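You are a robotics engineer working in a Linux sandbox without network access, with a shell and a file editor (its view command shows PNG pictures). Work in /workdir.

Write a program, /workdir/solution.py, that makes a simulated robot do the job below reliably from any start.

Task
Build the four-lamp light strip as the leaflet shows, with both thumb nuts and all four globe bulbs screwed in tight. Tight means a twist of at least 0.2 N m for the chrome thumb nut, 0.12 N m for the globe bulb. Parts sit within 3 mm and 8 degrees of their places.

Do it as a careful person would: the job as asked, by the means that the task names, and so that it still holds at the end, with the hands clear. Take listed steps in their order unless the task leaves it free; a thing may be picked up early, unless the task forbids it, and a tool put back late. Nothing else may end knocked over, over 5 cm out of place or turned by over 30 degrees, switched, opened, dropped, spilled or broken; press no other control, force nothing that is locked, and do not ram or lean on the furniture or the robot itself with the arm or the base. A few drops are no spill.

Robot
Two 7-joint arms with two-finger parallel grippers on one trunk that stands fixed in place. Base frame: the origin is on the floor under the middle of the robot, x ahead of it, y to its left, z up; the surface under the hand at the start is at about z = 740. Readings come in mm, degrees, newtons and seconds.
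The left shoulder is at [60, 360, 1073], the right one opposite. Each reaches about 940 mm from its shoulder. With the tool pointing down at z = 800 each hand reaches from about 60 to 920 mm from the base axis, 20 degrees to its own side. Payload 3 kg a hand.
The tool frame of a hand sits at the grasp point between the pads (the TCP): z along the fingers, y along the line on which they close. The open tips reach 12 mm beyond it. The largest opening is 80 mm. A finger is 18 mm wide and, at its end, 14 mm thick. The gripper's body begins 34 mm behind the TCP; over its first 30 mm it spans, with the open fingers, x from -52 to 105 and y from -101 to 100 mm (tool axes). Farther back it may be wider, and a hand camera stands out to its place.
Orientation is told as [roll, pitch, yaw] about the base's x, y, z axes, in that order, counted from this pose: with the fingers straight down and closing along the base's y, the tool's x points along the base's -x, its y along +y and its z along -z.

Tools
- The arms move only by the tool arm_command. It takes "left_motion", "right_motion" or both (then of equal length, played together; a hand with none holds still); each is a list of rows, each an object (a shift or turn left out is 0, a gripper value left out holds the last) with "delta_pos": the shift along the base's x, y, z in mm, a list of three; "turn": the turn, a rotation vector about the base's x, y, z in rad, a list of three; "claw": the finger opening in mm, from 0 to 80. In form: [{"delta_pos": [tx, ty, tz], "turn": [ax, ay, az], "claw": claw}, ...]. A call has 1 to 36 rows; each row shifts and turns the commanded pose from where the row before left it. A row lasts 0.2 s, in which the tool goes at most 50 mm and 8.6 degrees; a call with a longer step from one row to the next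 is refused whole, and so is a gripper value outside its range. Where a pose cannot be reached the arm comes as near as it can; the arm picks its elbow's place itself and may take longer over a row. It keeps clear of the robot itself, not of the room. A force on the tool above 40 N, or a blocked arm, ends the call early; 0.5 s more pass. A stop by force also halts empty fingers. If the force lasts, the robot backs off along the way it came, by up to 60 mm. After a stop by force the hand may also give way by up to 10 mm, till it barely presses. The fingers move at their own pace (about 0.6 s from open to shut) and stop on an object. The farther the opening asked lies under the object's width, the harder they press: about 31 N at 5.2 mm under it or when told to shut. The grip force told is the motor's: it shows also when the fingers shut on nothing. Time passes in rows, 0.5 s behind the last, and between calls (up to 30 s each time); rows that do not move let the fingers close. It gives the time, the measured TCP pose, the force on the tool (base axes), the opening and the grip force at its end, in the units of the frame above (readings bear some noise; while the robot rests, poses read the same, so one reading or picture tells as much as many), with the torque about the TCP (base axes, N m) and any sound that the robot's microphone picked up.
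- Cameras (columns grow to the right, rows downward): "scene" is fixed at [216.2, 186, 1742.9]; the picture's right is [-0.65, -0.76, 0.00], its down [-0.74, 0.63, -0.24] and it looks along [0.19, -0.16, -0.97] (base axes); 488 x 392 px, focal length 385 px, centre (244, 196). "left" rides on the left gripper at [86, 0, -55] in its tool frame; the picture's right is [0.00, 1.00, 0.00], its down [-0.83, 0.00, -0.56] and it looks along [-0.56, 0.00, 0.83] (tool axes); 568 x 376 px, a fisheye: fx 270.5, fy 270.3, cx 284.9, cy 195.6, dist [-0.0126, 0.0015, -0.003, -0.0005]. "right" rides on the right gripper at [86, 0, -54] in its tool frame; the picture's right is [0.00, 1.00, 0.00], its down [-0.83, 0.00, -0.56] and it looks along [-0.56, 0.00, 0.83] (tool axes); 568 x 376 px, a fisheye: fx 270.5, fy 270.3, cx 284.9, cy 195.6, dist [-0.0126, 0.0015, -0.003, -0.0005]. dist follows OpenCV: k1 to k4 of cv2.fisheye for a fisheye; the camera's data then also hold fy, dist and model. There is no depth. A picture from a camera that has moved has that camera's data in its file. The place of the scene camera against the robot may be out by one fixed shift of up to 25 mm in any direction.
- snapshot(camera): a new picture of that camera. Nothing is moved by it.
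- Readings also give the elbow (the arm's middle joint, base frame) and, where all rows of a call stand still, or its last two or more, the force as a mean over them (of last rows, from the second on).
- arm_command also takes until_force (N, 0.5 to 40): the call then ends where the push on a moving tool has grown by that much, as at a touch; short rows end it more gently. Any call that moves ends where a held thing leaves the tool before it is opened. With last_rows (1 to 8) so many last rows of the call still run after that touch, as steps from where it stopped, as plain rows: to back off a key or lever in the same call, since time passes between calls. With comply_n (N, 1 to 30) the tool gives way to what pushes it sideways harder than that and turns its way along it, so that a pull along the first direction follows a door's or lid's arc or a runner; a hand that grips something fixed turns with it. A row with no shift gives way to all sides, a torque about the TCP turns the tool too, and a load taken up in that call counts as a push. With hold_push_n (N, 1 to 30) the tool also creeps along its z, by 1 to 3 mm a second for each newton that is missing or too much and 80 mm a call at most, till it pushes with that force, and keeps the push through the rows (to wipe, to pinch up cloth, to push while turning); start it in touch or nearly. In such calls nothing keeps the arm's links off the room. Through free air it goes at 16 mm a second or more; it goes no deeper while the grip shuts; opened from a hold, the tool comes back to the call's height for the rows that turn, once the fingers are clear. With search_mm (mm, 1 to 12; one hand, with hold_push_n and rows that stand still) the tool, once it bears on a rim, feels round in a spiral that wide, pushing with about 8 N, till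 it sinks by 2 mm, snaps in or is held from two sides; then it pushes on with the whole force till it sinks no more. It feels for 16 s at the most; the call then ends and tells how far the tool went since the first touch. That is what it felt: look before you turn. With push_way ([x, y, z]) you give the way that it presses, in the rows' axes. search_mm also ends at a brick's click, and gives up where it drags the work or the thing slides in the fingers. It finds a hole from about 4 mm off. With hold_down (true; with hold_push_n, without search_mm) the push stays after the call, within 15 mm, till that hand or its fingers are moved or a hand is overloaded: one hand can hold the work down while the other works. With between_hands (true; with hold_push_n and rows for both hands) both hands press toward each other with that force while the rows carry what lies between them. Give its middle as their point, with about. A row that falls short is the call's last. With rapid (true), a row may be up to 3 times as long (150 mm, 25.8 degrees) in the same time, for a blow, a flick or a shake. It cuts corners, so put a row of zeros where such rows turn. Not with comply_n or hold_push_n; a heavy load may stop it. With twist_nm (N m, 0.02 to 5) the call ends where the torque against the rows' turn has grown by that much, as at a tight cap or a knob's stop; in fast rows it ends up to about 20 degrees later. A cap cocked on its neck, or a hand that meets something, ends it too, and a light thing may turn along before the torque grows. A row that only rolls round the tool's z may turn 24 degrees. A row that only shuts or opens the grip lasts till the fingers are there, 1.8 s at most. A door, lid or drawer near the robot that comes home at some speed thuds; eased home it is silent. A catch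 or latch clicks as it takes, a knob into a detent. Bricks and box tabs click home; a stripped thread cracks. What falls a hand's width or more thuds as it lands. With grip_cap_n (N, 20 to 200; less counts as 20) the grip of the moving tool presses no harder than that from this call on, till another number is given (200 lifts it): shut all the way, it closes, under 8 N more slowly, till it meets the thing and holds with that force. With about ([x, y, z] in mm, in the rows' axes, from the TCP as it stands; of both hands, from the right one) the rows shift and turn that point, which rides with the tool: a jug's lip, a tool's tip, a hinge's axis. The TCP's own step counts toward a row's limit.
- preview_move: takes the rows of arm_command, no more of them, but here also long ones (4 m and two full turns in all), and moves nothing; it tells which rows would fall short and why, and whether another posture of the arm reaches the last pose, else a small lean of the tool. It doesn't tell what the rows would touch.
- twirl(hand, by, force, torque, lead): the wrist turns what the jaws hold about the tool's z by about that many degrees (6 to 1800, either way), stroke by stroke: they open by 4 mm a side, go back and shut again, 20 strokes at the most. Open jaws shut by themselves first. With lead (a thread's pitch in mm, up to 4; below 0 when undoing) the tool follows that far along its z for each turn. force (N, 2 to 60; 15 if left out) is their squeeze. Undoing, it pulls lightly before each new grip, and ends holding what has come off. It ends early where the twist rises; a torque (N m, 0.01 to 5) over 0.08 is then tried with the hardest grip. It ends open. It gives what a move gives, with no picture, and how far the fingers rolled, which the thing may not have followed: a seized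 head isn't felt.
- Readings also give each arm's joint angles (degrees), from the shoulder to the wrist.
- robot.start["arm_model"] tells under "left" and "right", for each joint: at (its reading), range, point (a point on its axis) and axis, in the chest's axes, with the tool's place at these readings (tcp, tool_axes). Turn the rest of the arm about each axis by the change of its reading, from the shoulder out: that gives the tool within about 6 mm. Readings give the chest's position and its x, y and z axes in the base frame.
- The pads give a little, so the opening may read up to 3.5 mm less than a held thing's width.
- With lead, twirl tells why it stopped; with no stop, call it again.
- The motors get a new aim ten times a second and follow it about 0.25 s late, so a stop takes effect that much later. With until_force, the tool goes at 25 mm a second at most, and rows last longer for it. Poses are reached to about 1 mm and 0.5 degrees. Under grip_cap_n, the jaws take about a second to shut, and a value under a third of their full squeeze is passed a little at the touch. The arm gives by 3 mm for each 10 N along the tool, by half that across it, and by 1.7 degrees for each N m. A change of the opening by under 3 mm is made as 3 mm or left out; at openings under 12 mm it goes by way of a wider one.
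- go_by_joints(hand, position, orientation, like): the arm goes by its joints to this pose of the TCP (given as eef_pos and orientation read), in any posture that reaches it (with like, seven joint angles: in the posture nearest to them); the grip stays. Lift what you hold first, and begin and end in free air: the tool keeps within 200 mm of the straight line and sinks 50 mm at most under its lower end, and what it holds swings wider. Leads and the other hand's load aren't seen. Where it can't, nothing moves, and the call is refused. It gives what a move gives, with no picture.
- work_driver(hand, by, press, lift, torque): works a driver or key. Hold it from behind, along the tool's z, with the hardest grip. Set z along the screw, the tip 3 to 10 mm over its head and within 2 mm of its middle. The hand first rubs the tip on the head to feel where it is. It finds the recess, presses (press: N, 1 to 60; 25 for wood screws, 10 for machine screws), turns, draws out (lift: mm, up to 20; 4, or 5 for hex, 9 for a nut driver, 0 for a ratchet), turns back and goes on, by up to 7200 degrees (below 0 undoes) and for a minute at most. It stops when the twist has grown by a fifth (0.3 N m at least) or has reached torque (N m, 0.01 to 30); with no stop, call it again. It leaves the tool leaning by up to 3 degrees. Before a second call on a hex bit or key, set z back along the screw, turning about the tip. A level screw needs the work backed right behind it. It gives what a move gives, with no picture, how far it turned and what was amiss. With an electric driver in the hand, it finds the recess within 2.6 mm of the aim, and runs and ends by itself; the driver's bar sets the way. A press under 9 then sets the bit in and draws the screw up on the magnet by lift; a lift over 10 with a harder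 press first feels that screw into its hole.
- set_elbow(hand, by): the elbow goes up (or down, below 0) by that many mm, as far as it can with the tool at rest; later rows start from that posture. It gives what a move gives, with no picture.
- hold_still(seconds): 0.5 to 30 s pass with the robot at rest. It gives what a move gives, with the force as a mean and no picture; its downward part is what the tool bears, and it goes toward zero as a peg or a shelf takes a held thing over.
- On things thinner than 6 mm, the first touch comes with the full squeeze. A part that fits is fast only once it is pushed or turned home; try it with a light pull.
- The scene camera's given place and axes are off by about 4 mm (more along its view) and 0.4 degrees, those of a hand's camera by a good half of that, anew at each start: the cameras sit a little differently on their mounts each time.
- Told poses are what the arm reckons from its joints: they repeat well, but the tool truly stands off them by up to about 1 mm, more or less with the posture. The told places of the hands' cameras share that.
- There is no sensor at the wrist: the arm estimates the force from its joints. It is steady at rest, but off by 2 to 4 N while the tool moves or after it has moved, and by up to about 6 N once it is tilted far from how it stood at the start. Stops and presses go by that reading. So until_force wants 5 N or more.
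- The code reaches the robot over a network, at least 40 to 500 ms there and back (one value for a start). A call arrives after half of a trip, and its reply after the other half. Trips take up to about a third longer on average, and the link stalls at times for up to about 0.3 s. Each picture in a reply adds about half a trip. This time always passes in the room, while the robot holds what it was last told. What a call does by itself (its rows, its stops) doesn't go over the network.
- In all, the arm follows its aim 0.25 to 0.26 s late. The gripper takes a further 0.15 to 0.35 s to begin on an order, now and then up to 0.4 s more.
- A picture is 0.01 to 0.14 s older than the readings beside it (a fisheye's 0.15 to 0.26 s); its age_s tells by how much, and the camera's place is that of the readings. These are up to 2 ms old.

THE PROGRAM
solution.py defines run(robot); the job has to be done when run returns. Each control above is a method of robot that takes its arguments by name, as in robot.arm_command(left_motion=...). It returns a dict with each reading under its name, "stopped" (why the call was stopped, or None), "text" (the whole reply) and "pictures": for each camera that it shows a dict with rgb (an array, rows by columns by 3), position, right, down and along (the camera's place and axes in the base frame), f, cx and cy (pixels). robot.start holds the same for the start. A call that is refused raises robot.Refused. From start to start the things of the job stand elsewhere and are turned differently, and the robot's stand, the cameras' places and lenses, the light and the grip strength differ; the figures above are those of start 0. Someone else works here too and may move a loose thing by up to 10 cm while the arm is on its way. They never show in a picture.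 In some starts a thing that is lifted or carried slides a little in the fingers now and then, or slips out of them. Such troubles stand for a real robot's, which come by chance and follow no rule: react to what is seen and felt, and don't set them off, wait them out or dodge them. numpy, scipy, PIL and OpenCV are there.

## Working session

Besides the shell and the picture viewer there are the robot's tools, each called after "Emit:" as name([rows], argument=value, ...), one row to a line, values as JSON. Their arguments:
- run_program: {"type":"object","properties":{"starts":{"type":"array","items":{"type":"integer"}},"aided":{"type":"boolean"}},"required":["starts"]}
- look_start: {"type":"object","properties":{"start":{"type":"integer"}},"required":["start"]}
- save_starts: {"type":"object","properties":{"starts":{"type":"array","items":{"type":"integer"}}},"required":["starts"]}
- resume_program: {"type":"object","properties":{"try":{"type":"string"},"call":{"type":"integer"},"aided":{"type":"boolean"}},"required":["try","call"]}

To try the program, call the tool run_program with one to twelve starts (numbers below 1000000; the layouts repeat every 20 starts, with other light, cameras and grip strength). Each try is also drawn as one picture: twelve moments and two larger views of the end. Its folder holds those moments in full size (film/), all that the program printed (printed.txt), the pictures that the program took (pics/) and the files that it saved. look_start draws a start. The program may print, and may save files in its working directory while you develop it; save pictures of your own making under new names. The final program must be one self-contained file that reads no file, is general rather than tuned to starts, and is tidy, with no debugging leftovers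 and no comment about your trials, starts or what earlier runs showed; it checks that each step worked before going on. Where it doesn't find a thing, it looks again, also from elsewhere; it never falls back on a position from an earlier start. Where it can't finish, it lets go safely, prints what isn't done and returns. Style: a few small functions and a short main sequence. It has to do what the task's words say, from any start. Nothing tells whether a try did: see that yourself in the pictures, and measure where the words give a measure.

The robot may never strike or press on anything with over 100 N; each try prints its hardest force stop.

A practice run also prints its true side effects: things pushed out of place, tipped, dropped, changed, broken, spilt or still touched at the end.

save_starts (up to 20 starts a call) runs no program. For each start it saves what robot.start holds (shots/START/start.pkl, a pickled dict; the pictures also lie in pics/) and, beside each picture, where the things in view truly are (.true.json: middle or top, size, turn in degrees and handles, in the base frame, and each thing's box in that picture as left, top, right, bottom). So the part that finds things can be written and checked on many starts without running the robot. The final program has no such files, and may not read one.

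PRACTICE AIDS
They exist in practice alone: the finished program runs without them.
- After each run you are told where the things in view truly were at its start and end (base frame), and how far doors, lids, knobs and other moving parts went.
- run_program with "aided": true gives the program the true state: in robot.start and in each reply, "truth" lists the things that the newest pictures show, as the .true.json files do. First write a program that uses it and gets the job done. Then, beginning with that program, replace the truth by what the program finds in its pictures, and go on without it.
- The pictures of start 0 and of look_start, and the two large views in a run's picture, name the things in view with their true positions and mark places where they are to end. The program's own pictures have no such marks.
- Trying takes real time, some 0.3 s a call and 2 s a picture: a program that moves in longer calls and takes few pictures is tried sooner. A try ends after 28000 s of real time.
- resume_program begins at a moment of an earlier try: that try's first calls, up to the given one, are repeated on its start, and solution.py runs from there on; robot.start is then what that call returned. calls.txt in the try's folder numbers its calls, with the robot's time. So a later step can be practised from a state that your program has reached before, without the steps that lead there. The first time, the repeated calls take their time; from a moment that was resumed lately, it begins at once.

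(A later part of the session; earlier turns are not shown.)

Emit:
run_program(starts=[3,13,14,15], aided=true)

```text
start 3: the program crashed; ended at 658 s after 381 calls; force stops 0; side effects: none; picture: runs/055_start3/film.png
truly, at the start (base frame, mm): porcelain lampholder middle [333.0, 220.0, 775.0], turned -90.0 degrees; brass lamp sleeve middle [397.0, 222.0, 764.0], turned -90.0 degrees; porcelain lampholder middle [333.0, 155.0, 775.0], turned -90.0 degrees; brass lamp sleeve middle [397.0, 155.0, 764.0], turned -90.0 degrees; porcelain lampholder middle [333.0, -55.0, 775.0], turned -90.0 degrees; brass lamp sleeve middle [397.0, -55.0, 764.0], turned -90.0 degrees; porcelain lampholder middle [333.0, -120.0, 775.0], turned -90.0 degrees; brass lamp sleeve middle [397.0, -122.0, 764.0], turned -90.0 degrees; black spacer middle [333.0, 85.0, 762.0], turned -90.0 degrees; black spacer middle [333.0, 15.0, 762.0], turned -90.0 degrees; chrome lamp cover middle [573.0, 50.0, 762.0], turned -90.0 degrees; chrome thumb nut middle [397.0, 85.0, 761.0], turned -90.0 degrees; chrome thumb nut middle [397.0, 15.0, 761.0], turned -90.0 degrees; globe bulb middle [335.0, 295.0, 789.0], turned -90.0 degrees; globe bulb middle [419.0, 295.0, 789.0], turned -90.0 degrees; globe bulb middle [335.0, -195.0, 789.0], turned -90.0 degrees
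truly, at the end (base frame, mm): porcelain lampholder middle [485.0, 207.0, 779.0], turned -180.0 degrees; brass lamp sleeve middle [485.0, 207.0, 791.0], turned -46.0 degrees; porcelain lampholder middle [485.0, 102.0, 779.0], turned -90.0 degrees; brass lamp sleeve middle [485.0, 102.0, 791.0], turned -105.0 degrees; porcelain lampholder middle [485.0, -3.0, 779.0], turned -89.0 degrees; brass lamp sleeve middle [484.0, -3.0, 791.0], turned -90.0 degrees; porcelain lampholder middle [485.0, -107.0, 779.0], turned 0.0 degrees; brass lamp sleeve middle [485.0, -108.0, 791.0], turned -84.0 degrees; chrome lamp cover middle [484.0, 49.0, 768.0], turned -90.0 degrees; chrome thumb nut middle [485.0, 155.0, 794.0], turned -69.0 degrees; chrome thumb nut middle [485.0, -55.0, 794.0], turned -117.0 degrees; globe bulb middle [335.0, 295.0, 789.0], turned -90.0 degrees; globe bulb middle [419.0, 295.0, 789.0], turned -90.0 degrees; globe bulb middle [335.0, -195.0, 789.0], turned -90.0 degrees; globe bulb middle [419.0, -195.0, 789.0], turned -90.0 degrees; lamp parts board middle [455.0, 50.0, 755.0], turned -90.0 degrees
Traceback (most recent call last):
  File "solution.py", line 1287, in run
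    raise SystemError('practice build: not to be submitted')
SystemError: practice build: not to be submitted

start 13: the program crashed; ended at 1087 s after 482 calls; force stops 0; side effects: none; picture: runs/055_start13/film.png
truly, at the start (base frame, mm): porcelain lampholder middle [333.0, 220.0, 775.0], turned -90.0 degrees; brass lamp sleeve middle [397.0, 222.0, 764.0], turned -90.0 degrees; porcelain lampholder middle [333.0, 155.0, 775.0], turned -90.0 degrees; brass lamp sleeve middle [397.0, 155.0, 764.0], turned -90.0 degrees; porcelain lampholder middle [333.0, -55.0, 775.0], turned -90.0 degrees; brass lamp sleeve middle [397.0, -55.0, 764.0], turned -90.0 degrees; porcelain lampholder middle [333.0, -120.0, 775.0], turned -90.0 degrees; brass lamp sleeve middle [397.0, -122.0, 764.0], turned -90.0 degrees; black spacer middle [333.0, 85.0, 762.0], turned -90.0 degrees; black spacer middle [333.0, 15.0, 762.0], turned -90.0 degrees; chrome lamp cover middle [573.0, 50.0, 762.0], turned -90.0 degrees; chrome thumb nut middle [397.0, 85.0, 761.0], turned -90.0 degrees; chrome thumb nut middle [397.0, 15.0, 761.0], turned -90.0 degrees; globe bulb middle [335.0, 295.0, 789.0], turned -90.0 degrees; globe bulb middle [419.0, 295.0, 789.0], turned -90.0 degrees; globe bulb middle [335.0, -195.0, 789.0], turned -90.0 degrees
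truly, at the end (base frame, mm): porcelain lampholder middle [485.0, 207.0, 779.0], turned 179.0 degrees; brass lamp sleeve middle [484.0, 206.0, 791.0], turned -62.0 degrees; porcelain lampholder middle [485.0, 102.0, 779.0], turned -90.0 degrees; brass lamp sleeve middle [485.0, 101.0, 791.0], turned -90.0 degrees; porcelain lampholder middle [484.0, -3.0, 779.0], turned -92.0 degrees; brass lamp sleeve middle [484.0, -3.0, 791.0], turned -73.0 degrees; porcelain lampholder middle [484.0, -108.0, 779.0], turned 0.0 degrees; brass lamp sleeve middle [483.0, -108.0, 791.0], turned -7.0 degrees; chrome lamp cover middle [484.0, 49.0, 768.0], turned -91.0 degrees; chrome thumb nut middle [484.0, 154.0, 794.0], turned -68.0 degrees; chrome thumb nut middle [484.0, -56.0, 794.0], turned -110.0 degrees; globe bulb middle [335.0, 295.0, 789.0], turned -90.0 degrees; globe bulb middle [419.0, 295.0, 789.0], turned -90.0 degrees; globe bulb middle [335.0, -195.0, 789.0], turned -90.0 degrees; globe bulb middle [484.0, -3.0, 820.0], turned 5.0 degrees; lamp parts board middle [455.0, 50.0, 755.0], turned -90.0 degrees
Traceback (most recent call last):
  File "solution.py", line 1287, in run
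    raise SystemError('practice build: not to be submitted')
SystemError: practice build: not to be submitted

start 14: the program crashed; ended at 947 s after 484 calls; force stops 0; side effects: none; picture: runs/055_start14/film.png
truly, at the start (base frame, mm): porcelain lampholder middle [333.0, 220.0, 775.0], turned -90.0 degrees; brass lamp sleeve middle [397.0, 222.0, 764.0], turned -90.0 degrees; porcelain lampholder middle [333.0, 155.0, 775.0], turned -90.0 degrees; brass lamp sleeve middle [397.0, 155.0, 764.0], turned -90.0 degrees; porcelain lampholder middle [333.0, -55.0, 775.0], turned -90.0 degrees; brass lamp sleeve middle [397.0, -55.0, 764.0], turned -90.0 degrees; porcelain lampholder middle [333.0, -120.0, 775.0], turned -90.0 degrees; brass lamp sleeve middle [397.0, -122.0, 764.0], turned -90.0 degrees; black spacer middle [333.0, 85.0, 762.0], turned -90.0 degrees; black spacer middle [333.0, 15.0, 762.0], turned -90.0 degrees; chrome lamp cover middle [573.0, 50.0, 762.0], turned -90.0 degrees; chrome thumb nut middle [397.0, 85.0, 761.0], turned -90.0 degrees; chrome thumb nut middle [397.0, 15.0, 761.0], turned -90.0 degrees; globe bulb middle [335.0, 295.0, 789.0], turned -90.0 degrees; globe bulb middle [419.0, 295.0, 789.0], turned -90.0 degrees; globe bulb middle [335.0, -195.0, 789.0], turned -90.0 degrees
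truly, at the end (base frame, mm): porcelain lampholder middle [485.0, 207.0, 779.0], turned 180.0 degrees; brass lamp sleeve middle [484.0, 206.0, 791.0], turned -61.0 degrees; porcelain lampholder middle [485.0, 102.0, 779.0], turned -90.0 degrees; brass lamp sleeve middle [484.0, 102.0, 791.0], turned -76.0 degrees; porcelain lampholder middle [484.0, -3.0, 779.0], turned -91.0 degrees; brass lamp sleeve middle [484.0, -3.0, 791.0], turned -74.0 degrees; porcelain lampholder middle [484.0, -108.0, 779.0], turned 0.0 degrees; brass lamp sleeve middle [483.0, -108.0, 791.0], turned -2.0 degrees; chrome lamp cover middle [484.0, 49.0, 768.0], turned -90.0 degrees; chrome thumb nut middle [485.0, 155.0, 794.0], turned -65.0 degrees; chrome thumb nut middle [485.0, -55.0, 794.0], turned -113.0 degrees; globe bulb middle [335.0, 295.0, 789.0], turned -90.0 degrees; globe bulb middle [419.0, 295.0, 789.0], turned -90.0 degrees; globe bulb middle [335.0, -195.0, 789.0], turned -90.0 degrees; globe bulb middle [484.0, -3.0, 820.0], turned -91.0 degrees; lamp parts board middle [455.0, 50.0, 755.0], turned -90.0 degrees
Traceback (most recent call last):
  File "solution.py", line 1287, in run
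    raise SystemError('practice build: not to be submitted')
SystemError: practice build: not to be submitted

start 15: the program crashed; ended at 933 s after 494 calls; force stops 0; side effects: none; picture: runs/055_start15/film.png
truly, at the start (base frame, mm): porcelain lampholder middle [333.0, 220.0, 775.0], turned -90.0 degrees; brass lamp sleeve middle [397.0, 222.0, 764.0], turned -90.0 degrees; porcelain lampholder middle [333.0, 155.0, 775.0], turned -90.0 degrees; brass lamp sleeve middle [397.0, 155.0, 764.0], turned -90.0 degrees; porcelain lampholder middle [333.0, -55.0, 775.0], turned -90.0 degrees; brass lamp sleeve middle [397.0, -55.0, 764.0], turned -90.0 degrees; porcelain lampholder middle [333.0, -120.0, 775.0], turned -90.0 degrees; brass lamp sleeve middle [397.0, -122.0, 764.0], turned -90.0 degrees; black spacer middle [333.0, 85.0, 762.0], turned -90.0 degrees; black spacer middle [333.0, 15.0, 762.0], turned -90.0 degrees; chrome lamp cover middle [573.0, 50.0, 762.0], turned -90.0 degrees; chrome thumb nut middle [397.0, 85.0, 761.0], turned -90.0 degrees; chrome thumb nut middle [397.0, 15.0, 761.0], turned -90.0 degrees; globe bulb middle [335.0, 295.0, 789.0], turned -90.0 degrees; globe bulb middle [419.0, 295.0, 789.0], turned -90.0 degrees; globe bulb middle [335.0, -195.0, 789.0], turned -90.0 degrees
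truly, at the end (base frame, mm): porcelain lampholder middle [486.0, 207.0, 779.0], turned 179.0 degrees; brass lamp sleeve middle [485.0, 208.0, 791.0], turned -51.0 degrees; porcelain lampholder middle [486.0, 103.0, 779.0], turned -90.0 degrees; brass lamp sleeve middle [485.0, 102.0, 791.0], turned -85.0 degrees; porcelain lampholder middle [485.0, -2.0, 779.0], turned -91.0 degrees; brass lamp sleeve middle [486.0, -2.0, 791.0], turned -91.0 degrees; porcelain lampholder middle [486.0, -108.0, 779.0], turned -1.0 degrees; brass lamp sleeve middle [485.0, -108.0, 791.0], turned 63.0 degrees; chrome lamp cover middle [486.0, 50.0, 768.0], turned -90.0 degrees; chrome thumb nut middle [486.0, 155.0, 794.0], turned -68.0 degrees; chrome thumb nut middle [485.0, -55.0, 794.0], turned -111.0 degrees; globe bulb middle [335.0, 295.0, 789.0], turned -90.0 degrees; globe bulb middle [419.0, 295.0, 789.0], turned -90.0 degrees; globe bulb middle [335.0, -195.0, 789.0], turned -90.0 degrees; globe bulb middle [485.0, -2.0, 820.0], turned -92.0 degrees; lamp parts board middle [455.0, 50.0, 755.0], turned -90.0 degrees
Traceback (most recent call last):
  File "solution.py", line 1287, in run
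    raise SystemError('practice build: not to be submitted')
SystemError: practice build: not to be submitted
```

```bash
cd /workdir; cp final_048.py solution.py; for s in 3 13 14 15; do echo == $s $(grep -c DROPPED runs/055_start$s/log.txt) drops; grep -E "FOUND|DROP|FAIL|WAY|ASIDE" runs/055_start$s/log.txt | sed -E 's/foot [0-9.]+ yaw [-0-9.]+ //; s/ +/ /g' | cut -c1-150 | head -24; done; sed -n 1,5p runs/054_start3/calls.txt >/dev/null; awk '$2>=877 && $2<=893' runs/054_start3/calls.txt; grep -E " look " runs/054_start3/log.txt | awk '$1>870 && $1<906' | cut -c1-120
```

```text
== 3 4 drops
 282.6 DROPPED thumb nut across 0.98 [482.59 -54.25 822.7 ]
 292.1 FOUND AGAIN thumb nut [484.52 -55.59 783.09] yaw 2.12 tilt 0.0 TRUE [485.0, -55.0, 794.0] tilt 0
 328.0 DROPPED thumb nut across 1.00 [484.98 154.39 822.7 ]
 337.5 FOUND AGAIN thumb nut [484.79 154.39 782.87] yaw -0.88 tilt 0.0 TRUE [485.0, 155.0, 794.0] tilt 0
 409.0 DROPPED sleeve across 0.97 [481.2 103.27 837.5 ]
 418.9 FOUND AGAIN sleeve [379.07 67.38 751.19] yaw -0.25 tilt 0.0 TRUE [379.0, 68.0, 764.0] tilt 0
 488.7 DROPPED sleeve across 0.96 [ 481.08 -109.05 837.7 ]
 498.8 FOUND AGAIN sleeve [ 467.13 -138.55 793.45] yaw -13.66 tilt 90.0 mid [ 463.27 -149.55 793.45] TRUE [464.0, -149.0, 795.0] tilt 90
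 563.5 FOUND AGAIN sleeve [419.38 503.28 739.19] yaw 31.32 tilt 0.0 TRUE [420.0, 504.0, 752.0] tilt 0
 563.5 SET ASIDE
== 13 7 drops
 131.6 DROPPED lampholder up 0.99 [333.39 154.37 828.82]
 144.4 FOUND AGAIN lampholder [333.16 153.97 750.6 ] yaw 0.73 tilt 0.0 TRUE [333.0, 154.0, 775.0] tilt 0
 225.7 DROPPED lampholder up 0.96 [ 333.22 -120.13 827.99]
 238.8 FOUND AGAIN lampholder [ 333.03 -120.04 750.6 ] yaw 0.76 tilt 0.0 TRUE [333.0, -120.0, 775.0] tilt 0
 353.6 DROPPED spacer up 0.78 [333.32 14.99 811.91]
 366.1 FOUND AGAIN spacer [332.44 15.03 750.6 ] yaw -99.85 tilt 0.0 TRUE [332.0, 15.0, 762.0] tilt 0
 540.6 DROPPED thumb nut up 0.95 [396.69 84.64 819.92]
 553.6 FOUND AGAIN thumb nut [403.47 83.04 750.6 ] yaw -0.20 tilt 0.0 TRUE [403.0, 83.0, 761.0] tilt 0
 697.7 DROPPED sleeve up 0.91 [ 397.39 -122.13 830.87]
 713.2 FOUND AGAIN sleeve [ 396.85 -122.02 750.6 ] yaw -30.03 tilt 0.0 TRUE [397.0, -122.0, 764.0] tilt 0
 800.0 DROPPED sleeve up 0.80 [397.81 221.53 824.08]
 814.0 FOUND AGAIN sleeve [398.9 221.57 750.6 ] yaw -18.98 tilt 0.0 TRUE [398.0, 222.0, 764.0] tilt 0
 902.5 DROPPED bulb up 0.87 [ 418.7 -195.08 878.05]
 949.6 FOUND AGAIN bulb [ 417.69 -200.15 759.25] yaw 85.00 tilt 16.0 mid [ 418.59 -189.88 795.2 ] TRUE [335.0, -195.0, 789.0] tilt 0
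== 14 7 drops
 114.8 DROPPED lampholder up 0.76 [332.69 155.11 820.6 ]
 125.0 FOUND AGAIN lampholder [332.15 154.13 751.22] yaw 90.23 tilt 0.0 TRUE [332.0, 154.0, 775.0] tilt 0
 196.3 DROPPED lampholder up 0.97 [ 333.15 -119.51 828.7 ]
 206.8 FOUND AGAIN lampholder [ 333.41 -119.52 751.22] yaw 0.78 tilt 0.0 TRUE [333.0, -120.0, 775.0] tilt 0
 305.9 DROPPED spacer up 0.83 [332.92 15.2 814.89]
 315.8 FOUND AGAIN spacer [333.3 15.03 751.22] yaw -119.12 tilt 0.0 TRUE [333.0, 15.0, 762.0] tilt 0
 476.7 DROPPED thumb nut up 0.82 [396.34 85.12 815.71]
 486.9 FOUND AGAIN thumb nut [396.62 85.17 751.22] yaw -0.97 tilt 0.0 TRUE [397.0, 85.0, 761.0] tilt 0
 607.8 DROPPED sleeve up 0.75 [ 397.24 -122.23 821. ]
 620.6 FOUND AGAIN sleeve [ 397.37 -122.39 751.22] yaw 0.77 tilt 0.0 TRUE [398.0, -122.0, 764.0] tilt 0
 698.5 DROPPED sleeve up 0.96 [397.22 222.28 834.82]
 709.9 FOUND AGAIN sleeve [396.87 222.14 751.22] yaw 30.93 tilt 0.0 TRUE [397.0, 222.0, 764.0] tilt 0
 792.4 DROPPED bulb up 1.00 [ 419.07 -194.87 890.52]
 833.7 FOUND AGAIN bulb [ 419.27 -194.5 751.33] yaw 0.00 tilt 0.0 TRUE [335.0, -195.0, 789.0] tilt 0
== 15 7 drops
 111.8 DROPPED lampholder up 0.87 [333.39 154.9 822.99]
 121.7 FOUND AGAIN lampholder [333.54 154.51 750.32] yaw 0.71 tilt 0.0 TRUE [333.0, 155.0, 775.0] tilt 0
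 191.8 DROPPED lampholder up 0.83 [ 333.32 -120.31 821.94]
 201.8 FOUND AGAIN lampholder [ 333.64 -118.81 750.32] yaw 0.05 tilt 0.0 TRUE [334.0, -119.0, 775.0] tilt 0
 299.6 DROPPED spacer up 0.99 [333.23 14.73 823.51]
 308.9 FOUND AGAIN spacer [332.84 15.3 750.32] yaw -0.19 tilt 0.0 TRUE [333.0, 15.0, 762.0] tilt 0
 477.9 DROPPED thumb nut up 0.80 [396.73 84.98 813.09]
 487.9 FOUND AGAIN thumb nut [397.19 85.33 750.32] yaw -0.77 tilt 0.0 TRUE [397.0, 86.0, 761.0] tilt 0
 608.5 DROPPED sleeve up 0.98 [ 397.04 -122.45 834.96]
 620.9 FOUND AGAIN sleeve [ 396.69 -121.86 750.32] yaw -39.11 tilt 0.0 TRUE [397.0, -122.0, 764.0] tilt 0
 693.1 DROPPED sleeve up 0.88 [397.49 221.95 828.58]
 704.1 FOUND AGAIN sleeve [397.36 221.89 750.32] yaw 20.68 tilt 0.0 TRUE [397.0, 222.0, 764.0] tilt 0
 776.7 DROPPED bulb up 0.88 [ 418.96 -195.33 878.41]
 818.1 FOUND AGAIN bulb [ 420.07 -198.78 750.63] yaw 0.00 tilt 0.0 TRUE [335.0, -195.0, 789.0] tilt 0
468 877.5 s arm_command
469 877.5 s snapshot
470 878.6 s preview_move
471 883.2 s arm_command
472 884.6 s arm_command
473 884.7 s snapshot
474 887.4 s arm_command
475 887.5 s snapshot
476 888.4 s arm_command
477 891.1 s arm_command
478 891.9 s arm_command
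479 892.0 s preview_move
 871.3 look 101 [333.3 445.6 881.1] [ 0.1 -0.3 40. ] cmd [333.38 445.95 881.19] [40.   -0.12  0.04]
 877.5 look 102 [ 484.5 -107.8  855.7] [0.1 0.1 0. ] cmd [ 484.54 -108.06  855.43] [0.   0.04 0.04]
 884.6 look 103 [ 395.4 -142.2  848.7] [  -0.3    0.1 -127.1] cmd [ 395.82 -142.09  848.76] [-127.06    0.04   -0.12]
 887.4 look 104 [ 396.1 -142.7  807.7] [  -0.3    0.1 -127.1] cmd [ 396.56 -142.39  807.8 ] [-127.06    0.04   -0.12]
 898.5 look 105 [434.  -87.8 881.2] [-0.1 14.9 -0.3] cmd [434.  -87.8 881.2] [-0.3 14.9 -0.1]
 900.8 look 106 [ 434.8 -216.3  881.2] [ 0.1 14.9  0.2] cmd [ 434.71 -216.58  881.23] [ 0.08 14.96  0.04]
 905.0 look 107 [ 394.2 -191.8  881.1] [  0.   15.  -89.9] cmd [ 394.47 -191.78  881.19] [-89.96  15.     0.  ]
```

```bash
cd /workdir; ls; cmp solution.py final_048.py && echo same; cat mk.sh; wc -l src/*.py; ls runs | tail -15
```

```text
__pycache__
dev
final_048.py
m.png
m1.png
mk.sh
pics
runs
shots
solution.py
src
src_026
src_034
src_038
src_046
src_051
start0
tmp
same
#!/bin/bash
# mk.sh [extra files]: development build;  mk.sh final: the program alone
cd /workdir
if [ "$1" = final ]; then cat src/a.py src/b.py src/c.py src/d.py > solution.py; else cat src/a.py src/b.py src/c.py src/d.py src/z.py "$@" > solution.py; fi
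python3 -m py_compile solution.py && wc -l solution.py
  240 src/a.py
  284 src/b.py
  205 src/c.py
  449 src/d.py
   61 src/z.py
 1239 total
052_start122
053_start1
053_start3
053_start6
053_start7
054_start11
054_start12
054_start3
054_start7
054_start8
054_start9
055_start13
055_start14
055_start15
055_start3
```

```bash
cd /workdir; cat src/a.py src/b.py
```

```text
"""Builds the four-lamp light strip with the left arm and its hand camera.

Every part is a few simple solids whose outlines are matched to the edges in the pictures. That finds the
parts, calibrates the camera, and measures how a part sits in the fingers. Units: mm, degrees, base frame.
"""
from collections import namedtuple
from contextlib import suppress
from itertools import combinations, product

import cv2
import numpy as np
from scipy.linalg import block_diag
from scipy.spatial.transform import Rotation

UP = np.array([0.0, 0.0, 1.0])
LEVEL = np.eye(3)
DOWN = np.diag([-1.0, 1.0, -1.0])  # the tool's axes at no roll, pitch or yaw
TABLE_Z = 740.0
BOARD_THICKNESS = 12.0
POCKETS = (-52.5, 52.5, -157.5, 157.5)  # along the strip, from its middle
STUDS = (-105.0, 105.0)
LEAFLET_Y = -130.0  # across the strip: beyond this stands the leaflet, whose drawings look like parts


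class Failure(Exception):
    """A step that can't be finished."""


# ---------------------------------------------------------------- shapes

Solid = namedtuple("Solid", "centre half round")  # round: how many of its axes are round
ANGLES = np.linspace(0, 2 * np.pi, 49)
CIRCLE = np.c_[np.cos(ANGLES), np.sin(ANGLES), 0 * ANGLES]
SQUARE = np.array([[1, 1, 0], [-1, 1, 0], [-1, -1, 0], [1, -1, 0], [1, 1, 0.0]])


def box(half_x, half_y, low, high, x=0.0, y=0.0):
    return Solid(np.array([x, y, (low + high) / 2]), np.array([half_x, half_y, (high - low) / 2]), 0)


def tube(radius, low, high, x=0.0):
    return box(radius, radius, low, high, x)._replace(round=2)


def ball(radius, low, high):
    return box(radius, radius, low, high)._replace(round=3)


def ring(radius, z, x=0.0):
    return CIRCLE * radius + [x, 0, z]


def turned(yaw, pitch=0.0, roll=0.0):
    return Rotation.from_euler("xyz", [roll, pitch, yaw], degrees=True).as_matrix()


def wrap(angle, period=360.0):
    return (angle + period / 2) % period - period / 2


def skin(solid, spacing=5.0):
    """Points all over the surface of a solid."""
    grid = np.array(list(product(*[np.linspace(-1, 1, 2 + int(2 * h / spacing)) for h in solid.half])))
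    grid = grid[np.abs(grid).max(1) == 1]
    part = grid[:, :solid.round]
    part *= (np.abs(part).max(1, initial=0) / (np.linalg.norm(part, axis=1) + 1e-9))[:, None]
    return grid * solid.half + solid.centre


def gap(solid, points):
    """How far points are from a solid (below zero inside it)."""
    k, offset = solid.round, np.abs(points - solid.centre)
    out = offset[:, k:] - solid.half[k:]
    if k:
        out = np.c_[out, (np.linalg.norm(offset[:, :k] / solid.half[:k], axis=1) - 1) * solid.half[:k].min()]
    return np.linalg.norm(np.maximum(out, 0), axis=1) + np.minimum(out.max(1), 0)


def hides(solid, points, eye, grown):
    """Which points a solid hides from the eye."""
    k, half = solid.round, solid.half + grown
    start, way = (points - solid.centre) / half, (eye - points) / half + 1e-12
    a, b = (-1 - start[:, k:]) / way[:, k:], (1 - start[:, k:]) / way[:, k:]
    enter, leave = np.minimum(a, b).max(1, initial=0), np.maximum(a, b).min(1, initial=1)
    if k:
        start, way = start[:, :k], way[:, :k]
        a, b = (way * way).sum(1), (start * way).sum(1)
        root = np.sqrt(np.maximum(b * b - a * ((start * start).sum(1) - 1), 0))
        enter, leave = np.maximum(enter, (-b - root) / a), np.minimum(leave, (root - b) / a)
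    return enter < leave


def contours(solid, eye):
    """The lines that a solid can show to the eye."""
    eye = (eye - solid.centre) / solid.half
    if solid.round == 3:
        far = max(np.linalg.norm(eye), 1.01)
        facing = turned(*np.degrees([np.arctan2(eye[1], eye[0]), np.arccos(eye[2] / far)]))
        lines = [ring(np.sqrt(1 - far ** -2), 1 / far) @ facing.T]
    else:
        rim, corners = SQUARE, SQUARE[:4]
        if solid.round:
            graze = np.arctan2(eye[1], eye[0]) + np.array([1, -1]) * np.arccos(1 / max(np.hypot(*eye[:2]), 1))
            rim, corners = CIRCLE, np.c_[np.cos(graze), np.sin(graze), 0 * graze]
        lines = [rim + UP, rim - UP] + [np.array([c - UP, c + UP]) for c in corners]
    return [line * solid.half + solid.centre for line in lines]


def glint(eye, up):
    """The outline of what a toppled chrome nut shows: where it mirrors the room, for the rest mirrors the ground."""
    sight = eye / np.linalg.norm(eye)
    if up[2] < -0.7 and sight[2] < -0.3:
        return [ring(12, 0), ring(3.4, 0)]
    x, y, _ = up + sight
    sweep = np.linspace(-1, 1, 13)[:, None]
    angles, dome = np.arctan2(y, x) + 0.96 * sweep, 1 - sweep ** 2
    arc = np.c_[np.cos(angles), np.sin(angles), 0 * angles]
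    return [np.vstack([12 * arc, (12 - 4.5 * dome) * arc[::-1] + (13.2 + 4 * dome) * UP, 12 * arc[0]]), ring(3.4, 0)]


def beads(lines, spacing):
    """Evenly spaced points along lines, and the lines' directions there."""
    starts, ways = np.vstack([line[:-1] for line in lines]), np.vstack([np.diff(line, axis=0) for line in lines])
    lengths = np.linalg.norm(ways, axis=1)
    ends = np.cumsum(lengths)
    along = np.arange(spacing / 2, ends[-1], spacing)
    i = np.searchsorted(ends, along)
    ways = ways[i] / lengths[i, None]
    return starts[i] + ways * (along - ends[i] + lengths[i])[:, None], ways


class Kind:
    """A shape standing on its foot, and how it is gripped.

    period: the turn after which it looks the same (0 if round); grip: height of the grasp point; width: size
    between the pads; lean: how far from upright it may be let go and still come to stand; tilts: the
    tilts in which it is looked for once it has fallen (up to 90 if both its ends are alike).
    """

    def __init__(self, name, solids, marks=(), tint="pale", period=0, grip=0, width=0, lean=0, tilts=()):
        self.name, self.solids, self.marks, self.tint = name, solids, list(marks), tint
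        self.period, self.grip, self.width, self.lean, self.tilts = period, grip, width, lean, tilts
        self.skin = np.vstack([skin(solid) for solid in solids])
        self.height = self.skin[:, 2].max()
        self.radius = np.hypot(*self.skin[:, :2].T).max()
        self.core = 0.8 * self.skin[::len(self.skin) // 12] + 0.2 * self.skin.mean(0)


HOLDER = Kind("lampholder", [box(12.85, 12.85, 0, 9.3), tube(11.27, 9.3, 45.2)], [ring(7.57, 45.1)],
              period=90, grip=39, width=23, lean=22, tilts=range(18, 181, 18))
SPACER = Kind("spacer", [tube(7.9, 0, 19.85)], [ring(3.4, 19.85), ring(3.4, 0)], "dark",
              grip=18, width=16, lean=29, tilts=range(18, 91, 18))
NUT = Kind("thumb nut", [tube(12, 0, 13.2), ball(10.3, 7, 18.5)], [ring(3.4, 0)],
           grip=15, width=25, lean=35, tilts=(90, 145, 180))
SLEEVE = Kind("sleeve", [tube(17, 0, 23.3)], [ring(12.33, 23.3), ring(12.33, 0)], "brass",
              grip=20, width=34, lean=35, tilts=range(18, 91, 18))
BULB = Kind("bulb", [ball(25.1, 24.8, 75), tube(6.6, 5, 26)], grip=50, width=50, tilts=range(18, 91, 18))
NECK = np.array([(z, max(6.6, 0.7 * z - 5)) for z in range(4, 32, 2)])  # a bulb's height and radius below its globe
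COVER = Kind("cover", [box(210, 29.1, 0, 20.9)],
             [ring(12.5, 20.9, x) for x in POCKETS] + [ring(3.7, 20.9, x) for x in STUDS],
             period=180, grip=16, width=58)
WALLS = [wall for x in POCKETS for side in (15.1, -15.1)
         for wall in (box(1.3, 16.4, 3.4, 11, x + side), box(16.4, 1.3, 3.4, 11, x, side))]
PAN = Kind("back pan", [box(205, 24.8, 0, 3.4), *WALLS] + [tube(2.85, 3.4, 39.8, x) for x in STUDS], period=180)
LEADS = Kind("pan's leads", [box(142, 1.2, 3.4, 5.6, 0, y) for y in (20.3, -20.3)])
BARREL = Kind("lampholder's barrel", HOLDER.solids[1:])
GLOBE = Kind("bulb's globe", BULB.solids[:1])
CAP = Kind("bulb's cap", [tube(6.6, -45, -30)])  # from the middle of the globe
SOCKET = Kind("lampholder's socket", [tube(11.27, 44.9, 45.2)], HOLDER.marks)
BOARD = Kind("board", [box(280, 155, -1, 0, y=30)])  # its top, from the pan that is fixed to it
RACK = Kind("bulb rack", [box(67, 22.5, 0, 19)], [ring(7.2, 19, x) for x in (42, -42)])
PEG = Kind("peg", [tube(2.5, 0, 14)])
KIT = {PAN: 1, COVER: 1, BULB: 4, SLEEVE: 4, HOLDER: 4, SPACER: 2, NUT: 2}

# The leaflet's steps. foot: the part's final height over the board; entry: the height that it must clear;
# guide: what shows where its seat is; thread: how deep it is screwed in, the pitch, and the twist in N m.
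Thread = namedtuple("Thread", "depth lead torque")
Step = namedtuple("Step", "kind places foot entry guide thread")
STEPS = [Step(HOLDER, POCKETS, 4, 11, PAN, None),
         Step(SPACER, STUDS, 4, 40, PAN, None),
         Step(COVER, (0.0,), 6, 50, PAN, None),
         Step(NUT, STUDS, 27, 40, PAN, Thread(6, 1.0, 0.22)),
         Step(SLEEVE, POCKETS, 27, 50, BARREL, None),
         Step(BULB, POCKETS, 31, 50, SOCKET, Thread(8, 2.8, 0.22))]


def hand_solids(opening):
    """The gripper in its tool frame: body and fingers, then the camera's stalk, the box behind and the wrist."""
    y = opening / 2
    fingers = [solid for side in (1, -1) for solid in (
        box(9, 8, -9, 12, 0, side * (y + 7.5)), box(10, 11, -21, -9, 0, side * (y + 15)),
        box(11, 13, -34, -21, 0, side * (y + 21)))]
    return [box(23, 101, -150, -34), *fingers,
            box(53, 14, -100, -44, 53), box(26, 20, -100, -42, -26), tube(50, -260, -100)]


class Thing:
    """A shape at a place: pos is the middle of its foot, the columns of axes are its own axes."""

    def __init__(self, kind, pos, axes=LEVEL):
        self.kind, self.pos, self.axes = kind, np.array(pos, float), axes

    def world(self, points):
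        return np.asarray(points) @ self.axes.T + self.pos

    def local(self, points):
        return (points - self.pos) @ self.axes

    def carrying(self, other):
        """Where another thing is, if its place is told in this one's frame."""
        return Thing(other.kind, self.world(other.pos), self.axes @ other.axes)

    def seeing(self, other):
        """Another thing's place in this one's frame."""
        return Thing(other.kind, self.local(other.pos), self.axes.T @ other.axes)

    def shift(self, twist):
        self.pos, self.axes = self.pos + twist[:3], Rotation.from_rotvec(twist[3:]).as_matrix() @ self.axes

    @property
    def yaw(self):
        return np.degrees(np.arctan2(self.axes[1, 0], self.axes[0, 0]))

    @property
    def tilt(self):
        return np.degrees(np.arccos(np.clip(self.axes[2, 2], -1, 1)))

    @property
    def fallen(self):
        return bool(self.tilt > 10) and self.kind is not COVER

    @property
    def middle(self):
        return self.world(self.kind.height / 2 * UP)

    @property
    def grasp_point(self):
        return self.world(self.kind.grip * UP)


# ---------------------------------------------------------------- seeing

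def agreement(edges, normals):
    """How well edges run along an outline (0 to 1). They have to do so in all its directions, not just in one."""
    weights = (normals[:, None] * np.exp(1j * ANGLES[:24:3])).real ** 4
    match = (edges * normals.conj() ** 2).real @ weights / (weights.sum(0) + 1e-9)
    return np.sqrt(np.maximum(match, 0)).mean(-1) ** 2


class View:
    """One picture of the hand camera. mount is the camera's true place against its told one."""

    def __init__(self, picture, tool, opening, mount):
        self.picture, self.tool, self.opening, self.mount = picture, tool, opening, mount
        axes = np.array([picture["right"], picture["down"], picture["along"]]).T
        self.told = Thing(None, picture["position"], Rotation.from_matrix(axes).as_matrix())
        self.rgb = cv2.GaussianBlur(picture["rgb"].astype(np.float32), (0, 0), 0.7)
        slope = cv2.Sobel(self.rgb, -1, 1, 0, scale=1 / 8) + 1j * cv2.Sobel(self.rgb, -1, 0, 1, scale=1 / 8)
        doubled = (slope * slope).sum(2)
        self.edges = (doubled / (np.abs(doubled) + 15 ** 2)).astype(np.complex64)
        red, blue = self.rgb[..., 0] + 8, self.rgb[..., 2] + 8
        warm = (red - blue) / (red + blue)
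        self.tints = {"pale": np.clip((0.21 - warm) / 0.1, 0, 1), "brass": np.clip((warm - 0.26) / 0.08, 0, 1),
                      "dark": np.clip((150 - self.rgb.max(2)) / 50, 0, 1)}

    @property
    def eye(self):
        return self.told.world(self.mount.pos)

    def project(self, points):
        lens = self.picture
        seen = (points - self.eye) @ (self.told.axes @ self.mount.axes)
        aside = np.hypot(seen[..., 0], seen[..., 1]) + 1e-9
        angle = np.arctan2(aside, seen[..., 2])
        scale = angle * np.polyval([*lens["dist"][::-1], 1], np.minimum(angle * angle, 2)) / aside
        return seen[..., :2] * scale[..., None] * [lens["f"], lens["fy"]] + [lens["cx"], lens["cy"]]

    def sample(self, image, points):
        pixels = np.rint(self.project(points)).astype(int)
        return image[pixels[..., 1].clip(0, image.shape[0] - 1), pixels[..., 0].clip(0, image.shape[1] - 1)]

    def outline(self, thing, others=(), spacing=2.0):
        """The visible points on a thing's edges: places, pixels, normals, and their share of all that face us."""
        kind, eye, lens = thing.kind, thing.local(self.eye), self.picture
        lines = [line for solid in kind.solids for line in contours(solid, eye)] + kind.marks
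        points, ways = beads(glint(eye, thing.axes[2]) if kind is NUT and thing.tilt > 25 else lines, spacing)
        facing = ~np.any([hides(solid, points, eye, -0.15) for solid in kind.solids], 0)
        points, ways = thing.world(points[facing]), ways[facing] @ thing.axes.T
        pixels = self.project(points)
        seen = (pixels > 5).all(1) & (pixels < np.array(self.rgb.shape[1::-1]) - 6).all(1)
        seen &= np.hypot(*(pixels - [lens["cx"], lens["cy"]]).T) < 1.02 * lens["f"]
        screens = [(other, other.kind.solids) for other in others if other is not thing]
        for screen, solids in screens + [(self.tool, hand_solids(self.opening)[:-3])]:
            local, eye = screen.local(points), screen.local(self.eye)
            for solid in solids:
                seen &= ~hides(solid, local, eye, 0.3)
        points, pixels = points[seen], pixels[seen]
        normals = (self.project(points + 0.1 * ways[seen]) - pixels) @ [1j, -1]
        return points, pixels, normals / (np.abs(normals) + 1e-12), seen.sum() / max(len(seen), 1)

    def nearest_edges(self, pixels, normals, reach):
        """How far along each normal the picture has an edge, and how sure that is."""
        steps = np.arange(-3 * reach - 1, 3 * reach + 1.1, 0.5)
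        probes = (pixels @ [1, 1j])[:, None] + normals[:, None] * steps
        colours = cv2.remap(self.rgb, np.float32(probes.real), np.float32(probes.imag), cv2.INTER_CUBIC,
                            borderMode=cv2.BORDER_REPLICATE)
        change = np.linalg.norm(colours[:, 2:] - colours[:, :-2], axis=2)
        before, here, after = change[:, :-2], change[:, 1:-1], change[:, 2:]
        peak = (here > before) & (here >= after)
        offsets = steps[2:-2] + peak * 0.25 * (before - after) / np.minimum(before - 2 * here + after, -1e-6)
        trust = peak * here ** 2 / (here ** 2 + 15 ** 2) * np.exp(-0.5 * (offsets / reach) ** 2)
        best = np.arange(len(pixels)), trust.argmax(1)
        return offsets[best], trust[best]

    def equations(self, thing, others, reach):
        """Normal equations for the small shift and turn of a thing that would lay its outline on the edges."""
        points, pixels, normals, _ = self.outline(thing, others)
        if not len(points):
            return np.zeros((6, 6)), np.zeros(6)
        offsets, trust = self.nearest_edges(pixels, normals, reach)
        rates = (((self.project(points[:, None] + 0.01 * LEVEL) - pixels[:, None]) @ [100, 100j])
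                 * normals.conj()[:, None]).real
        rates = np.c_[rates, np.cross(points - thing.pos, rates)]
        weighted = 0.1 * trust * rates.T  # neighbouring points share their errors
        return weighted @ rates, weighted @ offsets

    def scan(self, kind, axes, spots, edges, others=()):
        """How well the picture matches a kind of thing at each of many spots."""
        tint = self.sample(self.tints[kind.tint], spots[:, None] + kind.core @ axes.T).mean(1)
        hopeful = np.flatnonzero(tint > 0.3)
        tiles = np.rint((spots[hopeful] - spots.mean(0)) / (50 + kind.radius)) @ [1, 1e2, 1e4]
        scores = np.zeros(len(spots))
        for tile in np.unique(tiles):
            some = hopeful[tiles == tile]
            model = Thing(kind, spots[some].mean(0), axes)
            points, _, normals, share = self.outline(model, others, 2 + kind.radius / 12)
            if share > 0.1:
                found = self.sample(edges, points + (spots[some] - model.pos)[:, None])
                scores[some] = agreement(found, normals) * min(1, share / 0.5)
        return scores * np.minimum(1, tint / 0.5)

    def softened(self, blur, known=()):
        """The edges, blurred by so many pixels, without those that known things explain."""
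        explained = np.zeros(self.edges.shape, np.uint8)
        for thing in known:
            columns, rows = np.rint(self.outline(thing, known, 0.7)[1]).astype(int).T
            explained[rows, columns] = 1
        edges = self.edges * (1 - cv2.dilate(explained, np.ones((5, 5))))
        return cv2.GaussianBlur(edges.real, (0, 0), blur) + 1j * cv2.GaussianBlur(edges.imag, (0, 0), blur)


def evidence(views, thing, others):
    """How well a thing's outline lies on edges (0 to 1), and the share of it that is in sight."""
    matches, shares = [[0.0]], []
    for view in views:
        points, _, normals, share = view.outline(thing, others)
        matches.append((view.sample(view.edges, points) * normals.conj() ** 2).real)
        shares.append(share)
    return np.concatenate(matches).mean(), max(shares)


def likeness(view, thing, others):
    """How well a picture agrees with a thing's outline. A thing that is mostly out of sight counts less."""
    points, _, normals, share = view.outline(thing, others)
    return agreement(view.sample(view.edges, points), normals) * min(1, 2 * share)


def refine(views, thing, others, play, frame=LEVEL, reaches=(2.5, 2, 1.5, 1, 1)):
    """Lays a thing's outline on the edges. play: how far it may shift (mm) and turn (degrees) in frame's axes."""
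    frame = block_diag(frame, frame)
    stiffness = frame @ np.diag((np.r_[play[:3], np.radians(play[3:])] + 1e-6) ** -2.0) @ frame.T
    moved = np.zeros(6)
    for reach in reaches:
        terms = [view.equations(thing, others, reach) for view in views]
        step = np.linalg.solve(stiffness + sum(t[0] for t in terms), sum(t[1] for t in terms) - stiffness @ moved)
        thing.shift(step)
        moved += step


def lattice(middle, spans, spacing):
    ticks = [spacing * np.arange(-int(span / spacing), int(span / spacing) + 1) for span in spans]
    return np.stack(np.meshgrid(*ticks), -1).reshape(-1, 3) + middle


def snap(view, thing, others, spans, turns=(0,), frame=LEVEL):
    """Moves a thing to its best match within spans (mm in frame's axes) and turns (degrees about the upright)."""
    spots, edges = thing.pos + lattice(0, spans, 1.0) @ frame.T, view.softened(1.2)
    others = [other for other in others if other is not thing]
    scores = np.array([view.scan(thing.kind, turned(turn) @ thing.axes, spots, edges, others) for turn in turns])
    if scores.max() > 0.1:
        turn, spot = np.unravel_index(scores.argmax(), scores.shape)
        thing.pos, thing.axes = spots[spot], turned(turns[turn]) @ thing.axes


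def postures(kind, tilts=(), spacing=20):
    """The axes that a kind of thing may have: upright, and tilted every way."""
    yaws = np.arange(0, kind.period, min(15, 600 / kind.radius)) if kind.period else [0]
    return [turned(yaw) for yaw in yaws] + [turned(yaw, tilt) for tilt in tilts for yaw in range(0, 360, spacing)]


def likelihood(match):
    """Ranks a match (score, thing). In doubt a thing stands, and chrome leaves more doubt."""
    score, thing = match
    return score + (0.07 if thing.kind is NUT else 0.03) * (not thing.fallen)


def sunk(board, kind, axes, middles):
    """Which places of its middle would put a kind of thing well into the board or the table."""
    local, top = board.local(middles), BOARD.solids[0]
    at_edge = (np.abs(local - top.centre) > top.half - kind.radius)[:, :2].any(1)
    return local[:, 2] + ((kind.skin - kind.height / 2 * UP) @ axes[2]).min() + BOARD_THICKNESS * at_edge < -6


def room_for(thing, others):
    """The share of a thing's bulk that isn't inside other things. A sleeve or the cover may go round them."""
    points = thing.world(thing.kind.core)
    inside = [gap(solid, other.local(points)) < -1 for other in others for solid in other.kind.solids]
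    return 1 if thing.kind in (SLEEVE, COVER) else 1 - np.any(inside, 0).mean()


def search(views, kind, known, spots, all_axes, count, board=None, tipping=0, blur=1.5):
    """The best matches for a kind of thing with its middle near one of the spots, as (score, thing), best first."""
    edges = [view.softened(blur + kind.radius / 150, known) for view in views]
    guesses = []
    for axes in all_axes:
        places = (spots[~sunk(board, kind, axes, spots)] if board else spots) - kind.height / 2 * axes[:, 2]
        if not len(places):
            continue
        scores = np.mean([view.scan(kind, axes, places, e) for view, e in zip(views, edges)], 0)
        for _ in range(count + 2):
            best = scores.argmax()
            guesses.append((scores[best], Thing(kind, places[best], axes)))
            scores[np.hypot(*(places - places[best])[:, :2].T) < 14] = -1
    guesses = sorted(guesses, key=lambda guess: -guess[0])[:40]
    matches = []
    for _, thing in guesses:
        refine(views, thing, known, [5, 5, 5, tipping, tipping, 15], reaches=(3, 2, 2, 1.5, 1.5, 1, 1, 1))
        possible = 0 if board and sunk(board, kind, thing.axes, thing.middle[None])[0] else room_for(thing, known)
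        matches.append((possible * np.mean([likeness(view, thing, known) for view in views]), thing))
    distinct = []
    for score, thing in sorted(matches, key=likelihood, reverse=True):
        rivals = [other for other in known if other.kind is kind] + [other for _, other in distinct]
        if all(np.linalg.norm(thing.middle - other.middle) > 15 for other in rivals):
            distinct.append((score, thing))
    return distinct[:count]


def search_anyhow(views, kind, known, spots, board):
    """The best match for a thing in any posture: first roughly where it is, then closely how it lies."""
    tipping = 2 if kind is NUT else 10  # chrome shows too little of its outline to tell a slight lean
    likely = postures(kind, {18, 90, 180} & set(kind.tilts), 30)
    rough = search(views, kind, known, spots, likely, 3, board, tipping, blur=2.5)
    spots = np.vstack([lattice(thing.middle, [9, 9, 9], 3) for _, thing in rough])
    close = search(views, kind, known, spots, postures(kind, kind.tilts), 2, board, 1.5 * tipping)
    return max(rough + close, key=likelihood)


def bulb_axes(views, globe, others):
    """The axes that put a bulb's neck where the pictures show one. Where they show none, it is upright."""
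    centre, turns = globe.world(BULB.grip * UP), np.mgrid[0:360:2.5, 0:130:2].reshape(2, -1).T
    axes = Rotation.from_euler("ZY", turns, degrees=True).apply(UP)
    spine = centre + axes[:, None] * (NECK[:, :1] - BULB.grip)
    screens = [(thing, solid) for thing in [globe, *others] for solid in thing.kind.solids
               if gap(solid, thing.local(centre[None])) < 60]
    scores = np.zeros(len(turns))
    for view, side in product(views, (1, -1)):
        aside = np.cross(axes, centre - view.eye)
        points = spine + side * (aside / np.linalg.norm(aside, axis=1, keepdims=True))[:, None] * NECK[:, 1:]
        ways = np.angle(np.gradient(view.project(points) @ [1, 1j], axis=1))
        match = -(view.sample(view.softened(0.8), points) * np.exp(-2j * ways)).real
        hidden = np.any([hides(solid, thing.local(points.reshape(-1, 3)), thing.local(view.eye), 0.3)
                         for thing, solid in screens], 0)
        scores += ((match - 0.25) * ~hidden.reshape(match.shape)).sum(1)
    return turned(*turns[scores.argmax()]) if scores.max() > max(scores[0], 0) + 2 else LEVEL


def follow_cap(view, bulb):
    """Turns a bulb about its globe till its cap lies where a picture shows it."""
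    centre, globe = bulb.grasp_point, Thing(GLOBE, bulb.pos, bulb.axes)
    caps = [Thing(CAP, centre, turned(0, *tips) @ bulb.axes) for tips in product(range(-15, 16, 5), repeat=2)]
    for cap in caps:
        refine([view], cap, [globe], [0, 0, 0, 4, 4, 0], reaches=(3, 2, 1.5, 1))
    bulb.axes = max(caps, key=lambda cap: likeness(view, cap, [globe])).axes
    bulb.pos = centre - BULB.grip * bulb.axes[:, 2]


def calibrate(views, things, mount, reaches):
    """Adjusts the camera's mount, the board's height and the places of the things on it to all the views."""
    size = 7 + 3 * len(things)
    for reach in reaches:
        normal, pull = 0.001 * np.eye(size), np.zeros(size)
        for view, (i, thing) in product(views, enumerate(things)):
            twist = np.zeros((6, size))  # how each unknown moves the thing as the camera sees it
            twist[:, :6] = -block_diag(view.told.axes, view.told.axes)
            twist[:3, 3:6] = np.cross(thing.pos - view.eye, view.told.axes.T).T
            twist[2, 6] = twist[0, 7 + 3 * i] = twist[1, 8 + 3 * i] = 1
            twist[5, 9 + 3 * i] = thing.kind.period > 0
            weights, pulls = view.equations(thing, things, reach)
            normal += twist.T @ weights @ twist
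            pull += twist.T @ pulls
        step = np.linalg.solve(normal, pull)
        mount.shift(step[:6])
        for thing, (x, y, turn) in zip(things, step[7:].reshape(-1, 3)):
            thing.shift(np.array([x, y, step[6], 0, 0, turn]))


def follow(view, things, others):
    """Shifts and turns things as one, by a little, to where a picture shows them."""
    stiffness, moved = np.diag([1, 1, np.radians(0.3) ** -2]) / 4, np.zeros(3)
    twists = np.zeros((len(things), 6, 3))
    twists[:, 0, 0] = twists[:, 1, 1] = twists[:, 5, 2] = 1
    twists[:, :3, 2] = np.cross(UP, [thing.pos - things[0].pos for thing in things])
    for reach in (4, 3, 2, 1.5, 1, 1):
        normal, pull = stiffness.copy(), -stiffness @ moved
        for thing, twist in zip(things, twists):
            weights, pulls = view.equations(thing, others, reach)
            normal += twist.T @ weights @ twist
            pull += twist.T @ pulls
        step = np.linalg.solve(normal, pull)
        moved += step
        for thing, twist in zip(things, twists):
            thing.shift(twist @ step)
```

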